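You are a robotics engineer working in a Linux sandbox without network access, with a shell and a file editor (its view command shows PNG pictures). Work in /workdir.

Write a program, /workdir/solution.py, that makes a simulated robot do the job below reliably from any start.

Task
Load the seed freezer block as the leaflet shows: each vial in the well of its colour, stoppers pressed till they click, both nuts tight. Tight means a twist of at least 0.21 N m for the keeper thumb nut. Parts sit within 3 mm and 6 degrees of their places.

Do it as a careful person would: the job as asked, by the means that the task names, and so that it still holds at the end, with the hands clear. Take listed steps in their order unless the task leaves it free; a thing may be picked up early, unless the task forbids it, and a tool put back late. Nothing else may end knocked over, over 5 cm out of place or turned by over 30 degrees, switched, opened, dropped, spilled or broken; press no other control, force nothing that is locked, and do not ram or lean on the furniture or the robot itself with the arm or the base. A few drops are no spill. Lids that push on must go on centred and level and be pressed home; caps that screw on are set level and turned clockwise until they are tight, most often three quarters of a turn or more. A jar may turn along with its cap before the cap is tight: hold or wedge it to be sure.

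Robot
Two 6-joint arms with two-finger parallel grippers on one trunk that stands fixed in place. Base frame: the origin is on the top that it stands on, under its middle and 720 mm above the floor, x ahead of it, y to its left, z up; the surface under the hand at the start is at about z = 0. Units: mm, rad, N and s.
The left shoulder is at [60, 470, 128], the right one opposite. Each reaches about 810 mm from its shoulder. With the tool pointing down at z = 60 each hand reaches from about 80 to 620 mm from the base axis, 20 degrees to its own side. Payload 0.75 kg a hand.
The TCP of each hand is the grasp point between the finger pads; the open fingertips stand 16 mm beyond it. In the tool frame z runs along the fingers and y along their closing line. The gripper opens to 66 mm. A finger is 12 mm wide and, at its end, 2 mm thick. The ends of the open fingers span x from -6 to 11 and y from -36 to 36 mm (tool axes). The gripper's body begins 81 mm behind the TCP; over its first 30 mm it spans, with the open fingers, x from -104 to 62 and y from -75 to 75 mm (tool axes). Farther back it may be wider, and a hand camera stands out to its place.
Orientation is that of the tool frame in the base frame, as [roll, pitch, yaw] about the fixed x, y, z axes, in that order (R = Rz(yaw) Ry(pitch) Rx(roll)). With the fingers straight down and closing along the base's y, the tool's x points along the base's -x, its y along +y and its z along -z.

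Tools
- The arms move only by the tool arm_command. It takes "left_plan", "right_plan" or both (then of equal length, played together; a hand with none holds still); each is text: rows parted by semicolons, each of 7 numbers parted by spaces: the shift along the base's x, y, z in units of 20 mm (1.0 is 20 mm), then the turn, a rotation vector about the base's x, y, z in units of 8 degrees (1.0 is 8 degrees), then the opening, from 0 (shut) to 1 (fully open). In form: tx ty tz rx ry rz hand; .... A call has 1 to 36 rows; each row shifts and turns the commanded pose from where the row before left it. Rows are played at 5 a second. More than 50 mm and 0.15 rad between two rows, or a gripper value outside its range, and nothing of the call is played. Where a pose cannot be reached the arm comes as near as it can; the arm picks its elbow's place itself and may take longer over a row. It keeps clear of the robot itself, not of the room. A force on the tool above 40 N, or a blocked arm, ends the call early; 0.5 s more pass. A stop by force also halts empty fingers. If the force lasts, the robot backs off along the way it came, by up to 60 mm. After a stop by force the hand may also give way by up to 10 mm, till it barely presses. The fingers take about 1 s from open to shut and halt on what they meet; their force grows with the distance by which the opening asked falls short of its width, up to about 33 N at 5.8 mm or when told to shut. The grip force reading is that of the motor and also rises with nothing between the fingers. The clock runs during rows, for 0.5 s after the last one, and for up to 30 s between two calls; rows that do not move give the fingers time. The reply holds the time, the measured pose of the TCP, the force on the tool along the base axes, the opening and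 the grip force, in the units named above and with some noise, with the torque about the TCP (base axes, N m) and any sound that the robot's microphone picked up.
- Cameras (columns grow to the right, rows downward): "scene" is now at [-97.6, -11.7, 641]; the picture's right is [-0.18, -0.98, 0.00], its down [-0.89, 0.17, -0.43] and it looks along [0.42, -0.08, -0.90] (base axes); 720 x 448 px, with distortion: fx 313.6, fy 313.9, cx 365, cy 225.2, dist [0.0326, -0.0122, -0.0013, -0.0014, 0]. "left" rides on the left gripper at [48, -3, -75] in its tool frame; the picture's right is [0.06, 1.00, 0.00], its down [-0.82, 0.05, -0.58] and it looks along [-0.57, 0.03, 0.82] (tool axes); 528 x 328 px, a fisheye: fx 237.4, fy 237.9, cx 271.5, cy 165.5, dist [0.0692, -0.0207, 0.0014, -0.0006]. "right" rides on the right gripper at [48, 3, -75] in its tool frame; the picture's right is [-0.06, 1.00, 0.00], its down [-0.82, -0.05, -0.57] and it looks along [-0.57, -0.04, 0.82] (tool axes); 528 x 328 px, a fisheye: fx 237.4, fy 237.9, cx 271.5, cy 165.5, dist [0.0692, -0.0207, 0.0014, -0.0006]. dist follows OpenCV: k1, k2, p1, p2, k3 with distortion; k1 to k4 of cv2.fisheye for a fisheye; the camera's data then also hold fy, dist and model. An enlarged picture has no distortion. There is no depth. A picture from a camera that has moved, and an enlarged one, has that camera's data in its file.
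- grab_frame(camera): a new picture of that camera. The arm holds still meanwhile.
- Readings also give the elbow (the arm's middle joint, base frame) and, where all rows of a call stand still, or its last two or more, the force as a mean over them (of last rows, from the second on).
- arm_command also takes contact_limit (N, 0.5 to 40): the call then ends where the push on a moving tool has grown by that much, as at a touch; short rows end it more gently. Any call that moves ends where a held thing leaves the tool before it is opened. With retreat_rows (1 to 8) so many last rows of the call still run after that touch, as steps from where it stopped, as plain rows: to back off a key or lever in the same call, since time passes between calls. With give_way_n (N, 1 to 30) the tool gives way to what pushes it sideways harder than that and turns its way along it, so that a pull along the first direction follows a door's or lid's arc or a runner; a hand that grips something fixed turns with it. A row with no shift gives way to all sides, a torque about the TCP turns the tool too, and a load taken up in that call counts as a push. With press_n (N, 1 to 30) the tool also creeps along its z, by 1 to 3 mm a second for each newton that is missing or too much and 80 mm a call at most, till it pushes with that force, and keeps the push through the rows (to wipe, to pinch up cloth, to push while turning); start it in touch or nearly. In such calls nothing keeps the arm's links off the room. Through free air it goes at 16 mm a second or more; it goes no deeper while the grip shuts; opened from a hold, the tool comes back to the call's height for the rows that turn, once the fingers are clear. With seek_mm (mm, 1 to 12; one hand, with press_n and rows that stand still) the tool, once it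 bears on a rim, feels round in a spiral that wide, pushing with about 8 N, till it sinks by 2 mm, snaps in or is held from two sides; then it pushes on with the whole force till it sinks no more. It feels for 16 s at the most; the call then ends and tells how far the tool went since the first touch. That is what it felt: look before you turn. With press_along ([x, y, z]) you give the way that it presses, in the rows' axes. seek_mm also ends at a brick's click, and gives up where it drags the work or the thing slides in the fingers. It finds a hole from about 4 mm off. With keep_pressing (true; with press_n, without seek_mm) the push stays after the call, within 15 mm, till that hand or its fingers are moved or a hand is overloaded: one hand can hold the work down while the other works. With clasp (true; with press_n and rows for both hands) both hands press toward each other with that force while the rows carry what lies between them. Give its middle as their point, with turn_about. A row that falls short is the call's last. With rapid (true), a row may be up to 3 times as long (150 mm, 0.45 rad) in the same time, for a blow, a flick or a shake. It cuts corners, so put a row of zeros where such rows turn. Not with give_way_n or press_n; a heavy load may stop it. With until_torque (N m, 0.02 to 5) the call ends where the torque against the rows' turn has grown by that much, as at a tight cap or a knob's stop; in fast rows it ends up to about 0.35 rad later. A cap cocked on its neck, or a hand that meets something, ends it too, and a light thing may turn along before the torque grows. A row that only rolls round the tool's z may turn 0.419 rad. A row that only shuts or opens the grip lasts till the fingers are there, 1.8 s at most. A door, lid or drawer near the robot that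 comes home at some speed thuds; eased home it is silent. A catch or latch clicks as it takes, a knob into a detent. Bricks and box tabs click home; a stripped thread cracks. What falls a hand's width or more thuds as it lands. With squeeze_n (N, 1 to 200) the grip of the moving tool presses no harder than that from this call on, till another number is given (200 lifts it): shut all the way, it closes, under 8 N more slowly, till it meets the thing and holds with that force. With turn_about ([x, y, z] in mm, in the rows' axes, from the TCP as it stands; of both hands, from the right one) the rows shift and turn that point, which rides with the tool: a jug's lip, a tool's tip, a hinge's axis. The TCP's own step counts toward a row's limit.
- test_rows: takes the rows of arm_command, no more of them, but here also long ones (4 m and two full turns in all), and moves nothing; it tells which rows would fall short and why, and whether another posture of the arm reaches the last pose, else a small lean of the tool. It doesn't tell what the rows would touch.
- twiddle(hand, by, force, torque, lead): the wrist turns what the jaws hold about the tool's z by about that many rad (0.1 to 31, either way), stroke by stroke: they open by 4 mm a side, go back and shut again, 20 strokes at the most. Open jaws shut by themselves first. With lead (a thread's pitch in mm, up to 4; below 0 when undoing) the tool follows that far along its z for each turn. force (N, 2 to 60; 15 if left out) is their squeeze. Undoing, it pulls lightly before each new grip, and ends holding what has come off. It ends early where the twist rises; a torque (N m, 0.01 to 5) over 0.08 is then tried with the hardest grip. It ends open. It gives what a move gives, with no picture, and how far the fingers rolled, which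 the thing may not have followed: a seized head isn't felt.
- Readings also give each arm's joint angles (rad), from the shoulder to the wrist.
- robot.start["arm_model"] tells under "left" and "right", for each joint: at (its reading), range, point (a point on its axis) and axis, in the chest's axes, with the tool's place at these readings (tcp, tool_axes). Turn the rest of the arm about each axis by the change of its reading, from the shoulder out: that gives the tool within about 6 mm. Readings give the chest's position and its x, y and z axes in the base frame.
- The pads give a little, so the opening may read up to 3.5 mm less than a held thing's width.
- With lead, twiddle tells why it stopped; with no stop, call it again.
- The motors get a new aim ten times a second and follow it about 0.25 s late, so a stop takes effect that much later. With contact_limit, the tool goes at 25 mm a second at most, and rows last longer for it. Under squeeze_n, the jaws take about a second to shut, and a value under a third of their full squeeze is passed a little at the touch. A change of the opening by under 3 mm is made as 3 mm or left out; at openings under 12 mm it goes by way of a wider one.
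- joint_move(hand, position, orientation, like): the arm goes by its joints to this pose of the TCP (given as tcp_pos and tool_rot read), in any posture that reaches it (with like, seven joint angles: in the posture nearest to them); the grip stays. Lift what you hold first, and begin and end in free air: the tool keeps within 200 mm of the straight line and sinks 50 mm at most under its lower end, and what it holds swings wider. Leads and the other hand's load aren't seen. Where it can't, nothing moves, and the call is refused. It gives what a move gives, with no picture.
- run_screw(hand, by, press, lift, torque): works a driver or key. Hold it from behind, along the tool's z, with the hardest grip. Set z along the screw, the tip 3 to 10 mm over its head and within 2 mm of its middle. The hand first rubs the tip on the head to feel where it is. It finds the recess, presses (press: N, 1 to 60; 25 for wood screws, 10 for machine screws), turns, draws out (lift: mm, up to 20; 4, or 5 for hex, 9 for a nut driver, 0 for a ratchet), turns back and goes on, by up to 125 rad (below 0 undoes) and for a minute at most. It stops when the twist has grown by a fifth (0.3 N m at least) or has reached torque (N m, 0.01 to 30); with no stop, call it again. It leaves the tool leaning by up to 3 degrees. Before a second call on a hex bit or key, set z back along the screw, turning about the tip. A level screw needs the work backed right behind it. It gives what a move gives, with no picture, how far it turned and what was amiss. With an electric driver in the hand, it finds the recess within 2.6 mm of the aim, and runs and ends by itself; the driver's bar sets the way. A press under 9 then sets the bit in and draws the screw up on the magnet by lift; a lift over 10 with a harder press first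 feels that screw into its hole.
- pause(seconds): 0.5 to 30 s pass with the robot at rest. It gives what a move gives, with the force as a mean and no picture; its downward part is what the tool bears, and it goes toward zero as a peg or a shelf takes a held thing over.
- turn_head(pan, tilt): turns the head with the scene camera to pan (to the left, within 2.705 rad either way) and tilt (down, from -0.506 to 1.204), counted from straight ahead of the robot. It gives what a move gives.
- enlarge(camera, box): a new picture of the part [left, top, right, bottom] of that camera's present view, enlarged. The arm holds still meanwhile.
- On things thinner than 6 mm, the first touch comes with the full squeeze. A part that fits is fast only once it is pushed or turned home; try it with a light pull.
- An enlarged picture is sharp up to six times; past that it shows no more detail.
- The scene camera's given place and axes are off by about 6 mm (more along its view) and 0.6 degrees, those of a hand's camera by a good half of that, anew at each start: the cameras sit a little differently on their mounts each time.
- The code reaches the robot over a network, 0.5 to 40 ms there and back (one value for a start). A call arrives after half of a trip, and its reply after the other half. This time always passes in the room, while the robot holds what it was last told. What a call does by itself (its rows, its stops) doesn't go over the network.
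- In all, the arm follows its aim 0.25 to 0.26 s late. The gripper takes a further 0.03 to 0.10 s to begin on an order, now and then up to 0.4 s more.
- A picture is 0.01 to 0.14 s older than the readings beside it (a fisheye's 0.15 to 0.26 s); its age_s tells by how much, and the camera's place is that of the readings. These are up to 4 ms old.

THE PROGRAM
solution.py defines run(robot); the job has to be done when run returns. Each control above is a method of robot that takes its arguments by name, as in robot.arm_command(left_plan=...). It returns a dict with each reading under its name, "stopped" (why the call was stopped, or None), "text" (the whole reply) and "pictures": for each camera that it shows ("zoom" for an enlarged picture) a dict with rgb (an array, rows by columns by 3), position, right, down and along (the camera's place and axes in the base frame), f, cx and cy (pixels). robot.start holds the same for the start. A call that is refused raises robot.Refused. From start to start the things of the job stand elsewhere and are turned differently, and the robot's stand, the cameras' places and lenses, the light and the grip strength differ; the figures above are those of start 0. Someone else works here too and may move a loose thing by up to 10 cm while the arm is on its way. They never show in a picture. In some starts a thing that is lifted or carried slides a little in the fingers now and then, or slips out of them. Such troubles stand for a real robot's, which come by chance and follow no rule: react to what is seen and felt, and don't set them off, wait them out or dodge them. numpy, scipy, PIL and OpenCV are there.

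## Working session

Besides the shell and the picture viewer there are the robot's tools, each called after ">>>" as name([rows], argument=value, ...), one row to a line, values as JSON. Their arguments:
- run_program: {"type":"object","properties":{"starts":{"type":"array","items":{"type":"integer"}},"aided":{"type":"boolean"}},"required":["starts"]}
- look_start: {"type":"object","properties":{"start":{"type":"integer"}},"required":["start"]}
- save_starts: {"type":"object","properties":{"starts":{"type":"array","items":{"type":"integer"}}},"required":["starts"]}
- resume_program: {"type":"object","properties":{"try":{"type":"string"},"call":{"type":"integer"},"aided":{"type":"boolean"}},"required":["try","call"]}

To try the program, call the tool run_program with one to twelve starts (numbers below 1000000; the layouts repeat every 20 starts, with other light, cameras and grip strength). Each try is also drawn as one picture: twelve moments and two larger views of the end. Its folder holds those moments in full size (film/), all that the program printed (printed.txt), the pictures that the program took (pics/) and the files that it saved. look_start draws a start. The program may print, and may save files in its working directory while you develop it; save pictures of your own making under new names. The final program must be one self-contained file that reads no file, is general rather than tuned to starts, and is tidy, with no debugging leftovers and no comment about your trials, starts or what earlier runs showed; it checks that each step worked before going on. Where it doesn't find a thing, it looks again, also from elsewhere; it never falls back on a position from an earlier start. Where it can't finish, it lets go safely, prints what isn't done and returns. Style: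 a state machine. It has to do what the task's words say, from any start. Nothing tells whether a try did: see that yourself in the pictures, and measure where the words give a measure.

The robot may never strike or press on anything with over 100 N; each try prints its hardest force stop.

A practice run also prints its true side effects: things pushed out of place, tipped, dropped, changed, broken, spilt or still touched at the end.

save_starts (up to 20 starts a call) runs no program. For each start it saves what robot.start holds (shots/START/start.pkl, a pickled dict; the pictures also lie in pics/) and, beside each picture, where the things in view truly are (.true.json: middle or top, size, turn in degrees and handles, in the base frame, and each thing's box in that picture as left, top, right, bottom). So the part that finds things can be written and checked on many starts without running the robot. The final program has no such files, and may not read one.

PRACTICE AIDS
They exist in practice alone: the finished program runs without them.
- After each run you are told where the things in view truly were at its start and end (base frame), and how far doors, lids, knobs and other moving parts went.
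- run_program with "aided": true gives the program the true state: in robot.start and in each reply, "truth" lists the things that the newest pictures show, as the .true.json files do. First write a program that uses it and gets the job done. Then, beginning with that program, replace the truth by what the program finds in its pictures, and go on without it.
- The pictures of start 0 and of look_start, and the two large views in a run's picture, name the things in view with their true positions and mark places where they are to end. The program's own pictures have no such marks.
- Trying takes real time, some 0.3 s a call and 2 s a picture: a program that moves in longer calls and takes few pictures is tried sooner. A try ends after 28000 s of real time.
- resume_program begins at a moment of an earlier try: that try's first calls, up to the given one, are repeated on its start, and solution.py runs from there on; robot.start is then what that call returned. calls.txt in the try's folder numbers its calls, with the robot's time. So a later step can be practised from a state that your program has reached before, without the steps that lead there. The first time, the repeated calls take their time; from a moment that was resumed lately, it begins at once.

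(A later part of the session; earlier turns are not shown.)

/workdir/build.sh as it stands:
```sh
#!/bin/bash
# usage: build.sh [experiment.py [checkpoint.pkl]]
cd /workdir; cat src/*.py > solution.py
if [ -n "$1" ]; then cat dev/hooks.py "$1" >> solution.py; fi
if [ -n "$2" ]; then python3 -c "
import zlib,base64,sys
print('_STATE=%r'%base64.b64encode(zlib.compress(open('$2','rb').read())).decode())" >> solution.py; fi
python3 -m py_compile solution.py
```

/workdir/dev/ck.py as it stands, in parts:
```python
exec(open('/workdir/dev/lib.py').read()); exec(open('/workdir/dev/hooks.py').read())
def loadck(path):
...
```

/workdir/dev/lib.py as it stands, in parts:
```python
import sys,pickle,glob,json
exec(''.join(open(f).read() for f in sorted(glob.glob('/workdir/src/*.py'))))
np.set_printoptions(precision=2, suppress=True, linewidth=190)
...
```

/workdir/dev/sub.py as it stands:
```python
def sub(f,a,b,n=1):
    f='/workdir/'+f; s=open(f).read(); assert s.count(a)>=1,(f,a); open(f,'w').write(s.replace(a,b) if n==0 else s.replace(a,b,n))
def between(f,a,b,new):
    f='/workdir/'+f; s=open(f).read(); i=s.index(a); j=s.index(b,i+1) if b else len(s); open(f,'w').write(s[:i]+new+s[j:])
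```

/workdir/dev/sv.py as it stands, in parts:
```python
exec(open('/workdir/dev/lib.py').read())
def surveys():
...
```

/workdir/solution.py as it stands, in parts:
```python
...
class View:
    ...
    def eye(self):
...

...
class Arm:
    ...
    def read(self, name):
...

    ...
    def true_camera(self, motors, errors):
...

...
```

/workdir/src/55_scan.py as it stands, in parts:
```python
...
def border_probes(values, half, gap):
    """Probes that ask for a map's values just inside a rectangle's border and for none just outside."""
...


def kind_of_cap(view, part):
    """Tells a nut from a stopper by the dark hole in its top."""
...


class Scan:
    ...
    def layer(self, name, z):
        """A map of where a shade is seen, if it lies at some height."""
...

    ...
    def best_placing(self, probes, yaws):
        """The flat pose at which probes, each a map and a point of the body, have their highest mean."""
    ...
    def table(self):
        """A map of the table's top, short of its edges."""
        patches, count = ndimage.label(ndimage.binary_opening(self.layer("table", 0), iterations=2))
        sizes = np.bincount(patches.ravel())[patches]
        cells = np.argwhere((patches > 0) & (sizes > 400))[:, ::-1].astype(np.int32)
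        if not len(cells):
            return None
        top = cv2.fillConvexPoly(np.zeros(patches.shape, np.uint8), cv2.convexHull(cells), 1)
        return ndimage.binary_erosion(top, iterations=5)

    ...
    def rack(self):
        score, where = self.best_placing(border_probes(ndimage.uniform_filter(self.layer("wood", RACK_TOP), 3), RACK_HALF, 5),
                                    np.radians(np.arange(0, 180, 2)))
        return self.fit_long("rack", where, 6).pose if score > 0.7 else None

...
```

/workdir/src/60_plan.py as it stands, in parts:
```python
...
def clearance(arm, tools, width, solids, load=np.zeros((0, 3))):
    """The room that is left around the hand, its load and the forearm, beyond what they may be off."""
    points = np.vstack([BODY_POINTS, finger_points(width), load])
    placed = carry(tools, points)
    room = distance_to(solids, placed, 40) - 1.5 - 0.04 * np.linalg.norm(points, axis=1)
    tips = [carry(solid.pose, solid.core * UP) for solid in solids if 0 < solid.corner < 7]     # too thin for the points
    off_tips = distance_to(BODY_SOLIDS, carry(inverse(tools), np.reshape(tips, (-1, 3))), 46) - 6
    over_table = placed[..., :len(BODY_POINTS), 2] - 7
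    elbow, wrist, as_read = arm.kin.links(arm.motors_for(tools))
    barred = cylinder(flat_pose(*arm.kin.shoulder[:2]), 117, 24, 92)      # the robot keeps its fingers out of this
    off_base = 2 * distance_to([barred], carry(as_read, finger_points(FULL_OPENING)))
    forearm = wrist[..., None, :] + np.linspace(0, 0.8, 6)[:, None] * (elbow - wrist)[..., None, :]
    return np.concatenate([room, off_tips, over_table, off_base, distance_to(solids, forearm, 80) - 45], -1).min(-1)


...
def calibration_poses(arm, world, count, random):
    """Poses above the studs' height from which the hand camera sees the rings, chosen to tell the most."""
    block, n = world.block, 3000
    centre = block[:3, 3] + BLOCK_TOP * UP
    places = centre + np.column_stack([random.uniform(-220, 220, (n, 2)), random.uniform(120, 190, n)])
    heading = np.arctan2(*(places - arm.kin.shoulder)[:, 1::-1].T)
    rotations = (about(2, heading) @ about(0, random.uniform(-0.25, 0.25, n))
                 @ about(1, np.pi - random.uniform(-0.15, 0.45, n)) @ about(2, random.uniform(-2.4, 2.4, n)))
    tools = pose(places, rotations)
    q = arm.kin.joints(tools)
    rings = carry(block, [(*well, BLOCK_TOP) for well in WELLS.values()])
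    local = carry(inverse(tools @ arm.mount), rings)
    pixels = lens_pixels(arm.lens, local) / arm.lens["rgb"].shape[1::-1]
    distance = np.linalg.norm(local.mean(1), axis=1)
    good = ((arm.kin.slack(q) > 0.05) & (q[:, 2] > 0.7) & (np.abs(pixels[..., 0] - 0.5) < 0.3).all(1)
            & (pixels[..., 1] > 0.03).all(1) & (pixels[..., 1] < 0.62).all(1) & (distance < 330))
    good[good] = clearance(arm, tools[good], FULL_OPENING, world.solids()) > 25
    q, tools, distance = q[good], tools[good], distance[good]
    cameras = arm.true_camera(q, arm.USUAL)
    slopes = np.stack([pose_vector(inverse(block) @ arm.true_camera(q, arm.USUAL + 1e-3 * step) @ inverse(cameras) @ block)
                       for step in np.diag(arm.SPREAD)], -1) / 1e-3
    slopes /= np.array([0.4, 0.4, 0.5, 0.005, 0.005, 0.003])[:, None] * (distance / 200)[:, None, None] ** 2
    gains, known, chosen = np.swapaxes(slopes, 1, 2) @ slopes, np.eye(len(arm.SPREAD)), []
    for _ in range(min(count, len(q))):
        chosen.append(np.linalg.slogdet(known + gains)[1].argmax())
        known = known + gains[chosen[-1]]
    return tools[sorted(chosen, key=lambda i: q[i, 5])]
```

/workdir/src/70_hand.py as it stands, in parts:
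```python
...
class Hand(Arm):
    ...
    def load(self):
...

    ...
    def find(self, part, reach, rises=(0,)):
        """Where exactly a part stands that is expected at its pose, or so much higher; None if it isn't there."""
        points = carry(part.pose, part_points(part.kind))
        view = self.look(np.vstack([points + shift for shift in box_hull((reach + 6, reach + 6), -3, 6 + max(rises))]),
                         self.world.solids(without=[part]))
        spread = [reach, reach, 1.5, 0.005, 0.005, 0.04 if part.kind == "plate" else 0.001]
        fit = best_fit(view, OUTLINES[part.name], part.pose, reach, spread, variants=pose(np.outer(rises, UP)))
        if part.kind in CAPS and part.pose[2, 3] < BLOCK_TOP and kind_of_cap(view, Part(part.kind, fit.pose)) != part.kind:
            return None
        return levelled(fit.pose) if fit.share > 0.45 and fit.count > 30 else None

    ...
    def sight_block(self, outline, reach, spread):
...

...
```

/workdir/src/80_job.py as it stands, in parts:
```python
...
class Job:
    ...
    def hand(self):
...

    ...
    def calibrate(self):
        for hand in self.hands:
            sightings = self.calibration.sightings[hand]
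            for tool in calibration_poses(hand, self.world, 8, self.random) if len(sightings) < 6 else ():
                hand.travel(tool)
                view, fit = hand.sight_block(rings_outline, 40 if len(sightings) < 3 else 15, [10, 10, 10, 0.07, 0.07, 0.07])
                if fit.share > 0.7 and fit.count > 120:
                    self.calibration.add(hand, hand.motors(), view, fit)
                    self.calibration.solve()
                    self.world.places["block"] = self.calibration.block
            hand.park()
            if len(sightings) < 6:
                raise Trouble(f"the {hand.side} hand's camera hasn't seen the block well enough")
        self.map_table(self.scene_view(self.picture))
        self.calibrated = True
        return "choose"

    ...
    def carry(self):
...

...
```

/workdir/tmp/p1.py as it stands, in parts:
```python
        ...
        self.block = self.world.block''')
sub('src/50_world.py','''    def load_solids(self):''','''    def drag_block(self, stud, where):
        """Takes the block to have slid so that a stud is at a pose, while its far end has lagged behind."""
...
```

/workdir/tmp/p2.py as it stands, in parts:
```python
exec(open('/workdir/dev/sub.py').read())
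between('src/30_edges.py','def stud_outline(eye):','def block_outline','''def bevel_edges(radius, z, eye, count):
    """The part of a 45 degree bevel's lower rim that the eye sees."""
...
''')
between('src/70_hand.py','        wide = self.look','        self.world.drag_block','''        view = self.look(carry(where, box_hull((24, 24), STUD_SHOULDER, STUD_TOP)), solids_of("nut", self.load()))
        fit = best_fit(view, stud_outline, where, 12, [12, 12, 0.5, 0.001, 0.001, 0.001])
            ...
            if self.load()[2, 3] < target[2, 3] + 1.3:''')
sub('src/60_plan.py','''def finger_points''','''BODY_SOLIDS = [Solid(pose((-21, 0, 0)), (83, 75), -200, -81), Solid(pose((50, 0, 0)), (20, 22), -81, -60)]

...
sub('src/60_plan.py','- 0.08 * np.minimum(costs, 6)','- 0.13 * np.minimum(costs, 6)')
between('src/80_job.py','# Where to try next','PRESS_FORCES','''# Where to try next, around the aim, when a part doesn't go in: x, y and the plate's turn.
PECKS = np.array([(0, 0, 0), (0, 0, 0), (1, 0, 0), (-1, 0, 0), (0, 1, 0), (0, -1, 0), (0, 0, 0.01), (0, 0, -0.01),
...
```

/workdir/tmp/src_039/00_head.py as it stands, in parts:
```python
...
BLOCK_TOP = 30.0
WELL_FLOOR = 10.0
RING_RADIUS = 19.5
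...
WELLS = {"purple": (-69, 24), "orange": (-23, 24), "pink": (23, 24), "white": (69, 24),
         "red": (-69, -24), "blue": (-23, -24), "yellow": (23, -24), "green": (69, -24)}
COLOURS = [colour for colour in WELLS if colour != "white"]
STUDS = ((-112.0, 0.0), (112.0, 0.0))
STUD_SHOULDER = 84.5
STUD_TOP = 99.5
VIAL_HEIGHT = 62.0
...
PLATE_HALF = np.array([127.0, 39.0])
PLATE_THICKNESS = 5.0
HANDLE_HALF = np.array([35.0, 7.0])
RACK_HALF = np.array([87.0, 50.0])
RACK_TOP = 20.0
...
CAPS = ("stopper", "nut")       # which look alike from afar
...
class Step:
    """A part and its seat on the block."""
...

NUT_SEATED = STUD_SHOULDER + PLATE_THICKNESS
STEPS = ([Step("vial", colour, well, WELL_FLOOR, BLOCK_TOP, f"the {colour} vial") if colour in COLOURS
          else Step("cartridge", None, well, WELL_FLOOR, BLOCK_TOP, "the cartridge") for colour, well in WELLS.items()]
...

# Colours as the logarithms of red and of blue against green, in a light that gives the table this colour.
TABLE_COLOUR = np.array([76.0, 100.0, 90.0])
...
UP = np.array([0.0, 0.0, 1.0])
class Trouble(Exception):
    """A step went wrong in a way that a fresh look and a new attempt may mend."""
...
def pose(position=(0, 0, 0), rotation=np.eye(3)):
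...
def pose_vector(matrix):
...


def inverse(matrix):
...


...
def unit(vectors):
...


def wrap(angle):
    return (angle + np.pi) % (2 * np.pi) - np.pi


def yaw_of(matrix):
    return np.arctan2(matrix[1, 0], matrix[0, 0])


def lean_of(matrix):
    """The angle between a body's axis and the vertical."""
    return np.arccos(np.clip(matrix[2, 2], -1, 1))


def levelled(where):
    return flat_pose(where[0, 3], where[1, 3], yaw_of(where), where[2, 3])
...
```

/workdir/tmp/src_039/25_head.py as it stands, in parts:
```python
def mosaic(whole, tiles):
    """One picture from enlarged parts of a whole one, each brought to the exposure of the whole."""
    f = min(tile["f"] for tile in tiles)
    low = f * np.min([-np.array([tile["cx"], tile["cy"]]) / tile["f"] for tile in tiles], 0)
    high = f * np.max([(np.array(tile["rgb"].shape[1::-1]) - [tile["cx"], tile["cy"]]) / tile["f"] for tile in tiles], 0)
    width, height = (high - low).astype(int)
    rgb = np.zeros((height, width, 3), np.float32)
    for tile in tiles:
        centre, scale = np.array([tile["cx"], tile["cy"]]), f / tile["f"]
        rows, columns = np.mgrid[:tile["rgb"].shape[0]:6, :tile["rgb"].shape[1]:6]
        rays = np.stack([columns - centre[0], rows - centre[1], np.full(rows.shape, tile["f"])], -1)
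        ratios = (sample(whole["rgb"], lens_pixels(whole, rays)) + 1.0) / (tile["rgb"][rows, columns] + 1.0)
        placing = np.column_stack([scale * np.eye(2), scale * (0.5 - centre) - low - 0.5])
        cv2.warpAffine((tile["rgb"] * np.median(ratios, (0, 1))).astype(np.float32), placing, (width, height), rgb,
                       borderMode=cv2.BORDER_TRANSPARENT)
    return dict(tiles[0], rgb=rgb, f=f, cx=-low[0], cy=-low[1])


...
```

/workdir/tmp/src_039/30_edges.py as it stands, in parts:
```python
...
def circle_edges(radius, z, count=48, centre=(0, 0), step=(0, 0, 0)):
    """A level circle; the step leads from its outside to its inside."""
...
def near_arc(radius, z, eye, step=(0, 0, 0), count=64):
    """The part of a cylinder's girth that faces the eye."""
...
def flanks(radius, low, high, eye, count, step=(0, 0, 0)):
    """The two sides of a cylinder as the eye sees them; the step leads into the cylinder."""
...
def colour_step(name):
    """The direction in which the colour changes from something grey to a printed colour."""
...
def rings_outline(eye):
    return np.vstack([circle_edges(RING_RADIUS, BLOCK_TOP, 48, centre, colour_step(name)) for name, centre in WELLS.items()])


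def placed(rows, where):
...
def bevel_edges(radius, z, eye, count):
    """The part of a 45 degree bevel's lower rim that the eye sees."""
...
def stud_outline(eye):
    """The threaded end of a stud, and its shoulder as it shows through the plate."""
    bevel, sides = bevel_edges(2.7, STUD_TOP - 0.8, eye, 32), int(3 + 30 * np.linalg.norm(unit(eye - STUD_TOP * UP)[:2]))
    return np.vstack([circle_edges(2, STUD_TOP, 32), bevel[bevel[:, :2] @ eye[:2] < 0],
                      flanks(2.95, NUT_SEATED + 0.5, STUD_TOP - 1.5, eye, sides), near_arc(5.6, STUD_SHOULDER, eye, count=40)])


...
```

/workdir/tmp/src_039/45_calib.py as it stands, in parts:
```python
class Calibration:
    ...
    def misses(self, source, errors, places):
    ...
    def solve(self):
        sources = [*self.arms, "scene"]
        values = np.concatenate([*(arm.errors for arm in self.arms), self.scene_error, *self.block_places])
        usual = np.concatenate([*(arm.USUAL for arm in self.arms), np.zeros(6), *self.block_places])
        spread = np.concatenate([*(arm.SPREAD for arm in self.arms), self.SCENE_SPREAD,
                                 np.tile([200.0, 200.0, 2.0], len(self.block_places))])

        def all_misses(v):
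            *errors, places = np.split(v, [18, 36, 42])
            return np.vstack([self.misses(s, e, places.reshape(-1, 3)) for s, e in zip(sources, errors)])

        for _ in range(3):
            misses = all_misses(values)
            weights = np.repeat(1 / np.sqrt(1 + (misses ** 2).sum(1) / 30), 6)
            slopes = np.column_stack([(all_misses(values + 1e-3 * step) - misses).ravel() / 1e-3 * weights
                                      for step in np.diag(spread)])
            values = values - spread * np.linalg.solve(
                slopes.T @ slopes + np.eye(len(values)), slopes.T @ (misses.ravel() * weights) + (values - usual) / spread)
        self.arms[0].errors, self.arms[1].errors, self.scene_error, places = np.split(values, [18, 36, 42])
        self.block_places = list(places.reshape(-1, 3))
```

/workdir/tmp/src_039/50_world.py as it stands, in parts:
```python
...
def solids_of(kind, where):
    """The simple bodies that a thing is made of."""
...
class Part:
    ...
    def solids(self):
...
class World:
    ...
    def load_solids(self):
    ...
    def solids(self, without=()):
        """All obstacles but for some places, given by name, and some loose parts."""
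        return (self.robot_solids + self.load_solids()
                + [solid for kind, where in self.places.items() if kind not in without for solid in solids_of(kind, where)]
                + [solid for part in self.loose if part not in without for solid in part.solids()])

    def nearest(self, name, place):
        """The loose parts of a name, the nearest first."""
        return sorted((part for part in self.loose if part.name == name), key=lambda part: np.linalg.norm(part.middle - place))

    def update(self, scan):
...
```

```bash
cd /workdir && cat > tmp/e.py <<'EOF'
exec(open('/workdir/dev/sub.py').read())
sub('src/00_head.py','''def wrap(angle):
    return (angle + np.pi) % (2 * np.pi) - np.pi


''','')
sub('src/00_head.py','''def lean_of(matrix):
    """The angle between a body's axis and the vertical."""
    return np.arccos(np.clip(matrix[2, 2], -1, 1))


''','')
open('/workdir/dev/hooks.py','a').write('def lean_of(m): return np.arccos(np.clip(m[2,2],-1,1))\n')
open('/workdir/dev/lib.py','a').write('def lean_of(m): return np.arccos(np.clip(m[2,2],-1,1))\ndef wrap(a): return (a+np.pi)%(2*np.pi)-np.pi\n')
sub('src/00_head.py','''PLATE_THICKNESS = 5.0
''','''PLATE_THICKNESS = 5.0
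NUT_SEATED = STUD_SHOULDER + PLATE_THICKNESS
''')
between('src/00_head.py','NUT_SEATED = STUD_SHOULDER + PLATE_THICKNESS\nSTEPS','# Colours as the log','''STEPS = [*(Step("vial", colour, well, WELL_FLOOR, BLOCK_TOP, f"the {colour} vial") if colour in COLOURS
           else Step("cartridge", None, well, WELL_FLOOR, BLOCK_TOP, "the cartridge")
           for colour, well in WELLS.items()),
         *(Step("stopper", None, WELLS[colour], 64.5, WELL_FLOOR + VIAL_HEIGHT, f"the {colour} vial's stopper")
           for colour in COLOURS),
         Step("plate", None, (0, 0), STUD_SHOULDER, STUD_TOP, "the keeper plate"),
         Step("nut", None, STUDS[0], 94.7, STUD_TOP, "the first nut"),
         Step("nut", None, STUDS[1], 94.7, STUD_TOP, "the second nut")]

''')
sub('src/25_head.py','''    low = f * np.min([-np.array([tile["cx"], tile["cy"]]) / tile["f"] for tile in tiles], 0)
    high = f * np.max([(np.array(tile["rgb"].shape[1::-1]) - [tile["cx"], tile["cy"]]) / tile["f"] for tile in tiles], 0)
    width, height = (high - low).astype(int)
''','''    corners = np.vstack([(np.outer((0, 1), tile["rgb"].shape[1::-1]) - [tile["cx"], tile["cy"]]) * f / tile["f"]
                         for tile in tiles])
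    low = corners.min(0)
    width, height = (corners.max(0) - low).astype(int)
''')
sub('src/30_edges.py','''    return np.vstack([circle_edges(RING_RADIUS, BLOCK_TOP, 48, centre, colour_step(name)) for name, centre in WELLS.items()])
''','''    return np.vstack([circle_edges(RING_RADIUS, BLOCK_TOP, 48, centre, colour_step(name))
                      for name, centre in WELLS.items()])
''')
sub('src/30_edges.py','''    bevel, sides = bevel_edges(2.7, STUD_TOP - 0.8, eye, 32), int(3 + 30 * np.linalg.norm(unit(eye - STUD_TOP * UP)[:2]))
    return np.vstack([circle_edges(2, STUD_TOP, 32), bevel[bevel[:, :2] @ eye[:2] < 0],
                      flanks(2.95, NUT_SEATED + 0.5, STUD_TOP - 1.5, eye, sides), near_arc(5.6, STUD_SHOULDER, eye, count=40)])
''','''    bevel = bevel_edges(2.7, STUD_TOP - 0.8, eye, 32)
    sides = int(3 + 30 * np.linalg.norm(unit(eye - STUD_TOP * UP)[:2]))
    return np.vstack([circle_edges(2, STUD_TOP, 32), bevel[bevel[:, :2] @ eye[:2] < 0],
                      flanks(2.95, NUT_SEATED + 0.5, STUD_TOP - 1.5, eye, sides),
                      near_arc(5.6, STUD_SHOULDER, eye, count=40)])
''')
sub('src/45_calib.py','''            values = values - spread * np.linalg.solve(
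                slopes.T @ slopes + np.eye(len(values)), slopes.T @ (misses.ravel() * weights) + (values - usual) / spread)
''','''            gradient = slopes.T @ (misses.ravel() * weights) + (values - usual) / spread
            values = values - spread * np.linalg.solve(slopes.T @ slopes + np.eye(len(values)), gradient)
''')
sub('src/50_world.py','''        return (self.robot_solids + self.load_solids()
                + [solid for kind, where in self.places.items() if kind not in without for solid in solids_of(kind, where)]
                + [solid for part in self.loose if part not in without for solid in part.solids()])
''','''        things = ([(kind, where) for kind, where in self.places.items() if kind not in without]
                  + [(part.kind, part.pose) for part in self.loose if part not in without])
        return self.robot_solids + self.load_solids() + [solid for thing in things for solid in solids_of(*thing)]
''')
sub('src/50_world.py','''        return sorted((part for part in self.loose if part.name == name), key=lambda part: np.linalg.norm(part.middle - place))
''','''        parts = [part for part in self.loose if part.name == name]
        return sorted(parts, key=lambda part: np.linalg.norm(part.middle - place))
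''')
sub('src/55_scan.py','''        score, where = self.best_placing(border_probes(ndimage.uniform_filter(self.layer("wood", RACK_TOP), 3), RACK_HALF, 5),
                                    np.radians(np.arange(0, 180, 2)))
''','''        wood = ndimage.uniform_filter(self.layer("wood", RACK_TOP), 3)
        score, where = self.best_placing(border_probes(wood, RACK_HALF, 5), np.radians(np.arange(0, 180, 2)))
''')
sub('src/55_scan.py','''        patches, count = ndimage''','''        patches, _ = ndimage''')
sub('src/55_scan.py','''        if not len(cells):
            return None
''','''        if not len(cells):
            raise Trouble("the table isn't to be seen")
''')
sub('src/60_plan.py','''    tips = [carry(solid.pose, solid.core * UP) for solid in solids if 0 < solid.corner < 7]     # too thin for the points
''','''    tips = [carry(solid.pose, solid.core * UP) for solid in solids if 0 < solid.corner < 7]     # of thin things
''')
sub('src/60_plan.py','''    cameras = arm.true_camera(q, arm.USUAL)
    slopes = np.stack([pose_vector(inverse(block) @ arm.true_camera(q, arm.USUAL + 1e-3 * step) @ inverse(cameras) @ block)
''','''    seen = inverse(arm.true_camera(q, arm.USUAL)) @ block
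    slopes = np.stack([pose_vector(inverse(block) @ arm.true_camera(q, arm.USUAL + 1e-3 * step) @ seen)
''')
sub('src/60_plan.py','''    q, tools, distance = q[good], tools[good], distance[good]
''','''    if good.sum() < count:
        raise Trouble(f"the {arm.side} hand has no view of the block")
    q, tools, distance = q[good], tools[good], distance[good]
''')
sub('src/60_plan.py','range(min(count, len(q)))','range(count)')
sub('src/70_hand.py','''        if part.kind in CAPS and part.pose[2, 3] < BLOCK_TOP and kind_of_cap(view, Part(part.kind, fit.pose)) != part.kind:
            return None
''','''        loose_cap = part.kind in CAPS and part.pose[2, 3] < BLOCK_TOP
        if loose_cap and kind_of_cap(view, Part(part.kind, fit.pose)) != part.kind:
            return None
''')
sub('src/80_job.py','''                view, fit = hand.sight_block(rings_outline, 40 if len(sightings) < 3 else 15, [10, 10, 10, 0.07, 0.07, 0.07])
''','''                reach = 40 if len(sightings) < 3 else 15
                view, fit = hand.sight_block(rings_outline, reach, [10, 10, 10, 0.07, 0.07, 0.07])
''')
import glob
for k,f in enumerate(sorted(glob.glob('/workdir/src/*.py'))):
    s=open(f).read().strip('\n')+'\n'
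    open(f,'w').write(s if k==0 else '\n\n'+s)
EOF
python3 tmp/e.py; ./build.sh; awk 'length>120' solution.py; grep -c '' solution.py; python3 -c "
import re;s=open('solution.py').read();print(len(re.findall(r'\n{4,}',s)))"; cat dev/sv.py; python3 dev/t8.py 0 1 | tail; python3 - <<'EOF'
exec(open('/workdir/dev/sv.py').read())
for n in sorted(surveys()):
    t,pl,L=pickle.load(open('/workdir/tmp/world_%d.pkl'%n,'rb'))
    f=lambda P:'(%4.0f %4.0f %4.0f)'%(P[0,3],P[1,3],np.degrees(yaw_of(P)))
    print(n,' '.join(k[:3]+f(P) for k,P in pl.items()),'plate',[f(P) for k,P,c in L if k=='plate'],'inrack',sum(P[2,3]>3 for k,P,c in L))
EOF
```

```text
2134
0
exec(open('/workdir/dev/lib.py').read())
def surveys():
    return {int(f.split('start')[1].split('/')[0]):f for f in sorted(glob.glob('/workdir/runs/02[123]_start*/survey.pkl'))}
def survey_view(n):
    d=pickle.load(open(surveys()[n],'rb')); m=mosaic(d['full'],d['tiles']); return View(m,camera_pose(m)),d
def topview(v,z,step=2.,x=(-100,820),y=(-720,720)):
    X,Y=np.meshgrid(np.arange(x[1],x[0],-step),np.arange(y[1],y[0],-step),indexing='ij')
    return v.colours(np.stack([X,Y,0*X+z],-1))
== 0 calib [8, 8]
  the first nut                left 4.8 tilt 0.42 take c0.2 e0.91 cl20 put c0.0 e1.64 cl15 [540.  74.] RELAY [150. -12.] 
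  stroke right tilt 0.00 len 5.5
  stroke left tilt 0.00 len 5.6
  4s
== 1 calib [8, 8]
  stroke left tilt 0.00 len 5.6
  stroke right tilt 0.00 len 5.5
  4s
0 blo( 317  -83  109) rac( 361  186   90) lea( 633  -44    4) plate ['( 572 -391   30)'] inrack 0
1 blo( 292   41  -79) rac( 261  284   90) lea( 519   56   -3) plate ['( 432  -99   89)'] inrack 0
2 blo( 379  124  174) rac( 359  336   90) lea( 622    5   -0) plate ['( 485 -216   74)'] inrack 0
3 blo( 352  -22  -90) rac( 309  233   90) lea( 584  -36   -3) plate ['( 454 -438   28)'] inrack 0
4 blo( 375   76  172) rac( 360  286   90) lea( 613   59    0) plate ['( 558 -352  163)'] inrack 0
5 blo( 381  -54  -92) rac( 363  237   90) lea( 626  -24    3) plate ['( 498 -442   71)'] inrack 0
6 blo( 383  -37  -90) rac( 359  236   90) lea( 607   30    6) plate ['( 435 -448  114)'] inrack 0
7 blo( 430  -28  -62) rac( 359  253   91) lea( 618  -36    6) plate ['( 584 -383   31)'] inrack 0
8 blo( 189  -10  114) rac( 360  237   90) lea( 635  -82   -1) plate ['( 526 -153   98)'] inrack 0
9 blo( 370   89  -81) rac( 361  386   90) lea( 635  204    1) plate ['( 490 -256  133)'] inrack 0
30 blo( 407  -38   92) rac( 260  186   90) lea( 530  -76    0) plate ['( 435 -451   97)'] inrack 0
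31 blo( 390  -29  -92) rac( 436  224  100) lea( 594  -16    2) plate ['( 603 -438  161)'] inrack 1
32 blo( 378  -23  -96) rac( 360  236   90) lea( 610   37   -2) plate ['( 522 -303   88)'] inrack 0
33 blo( 312   41  -86) rac( 311  283   90) lea( 573   87    4) plate ['( 453 -334   21)'] inrack 0
34 blo( 344   10  -13) rac( 309  283   90) lea( 587   90    0) plate ['( 506 -231   83)'] inrack 0
35 blo( 375  -22    0) rac( 308  284   90) lea( 589   26   -1) plate ['( 497 -287    5)'] inrack 0
36 blo( 164    9  -91) rac( 311  236   90) lea( 554   88    4) plate ['( 454 -322   90)'] inrack 0
37 blo( 263   54  -94) rac( 311  336   90) lea( 590   28   -1) plate ['( 476 -348   92)'] inrack 1
38 blo( 150  -29  -84) rac( 258  293   90) lea( 537  -22   -1) plate ['( 448 -204  102)'] inrack 0
39 blo( 330  130  -90) rac( 310  383   90) lea( 595  107   -1) plate ['( 497 -152   96)'] inrack 0
```

```bash
cd /workdir && ./build.sh dev/trace.py && cp -r src tmp/src_041
```

```text
(no output)
```

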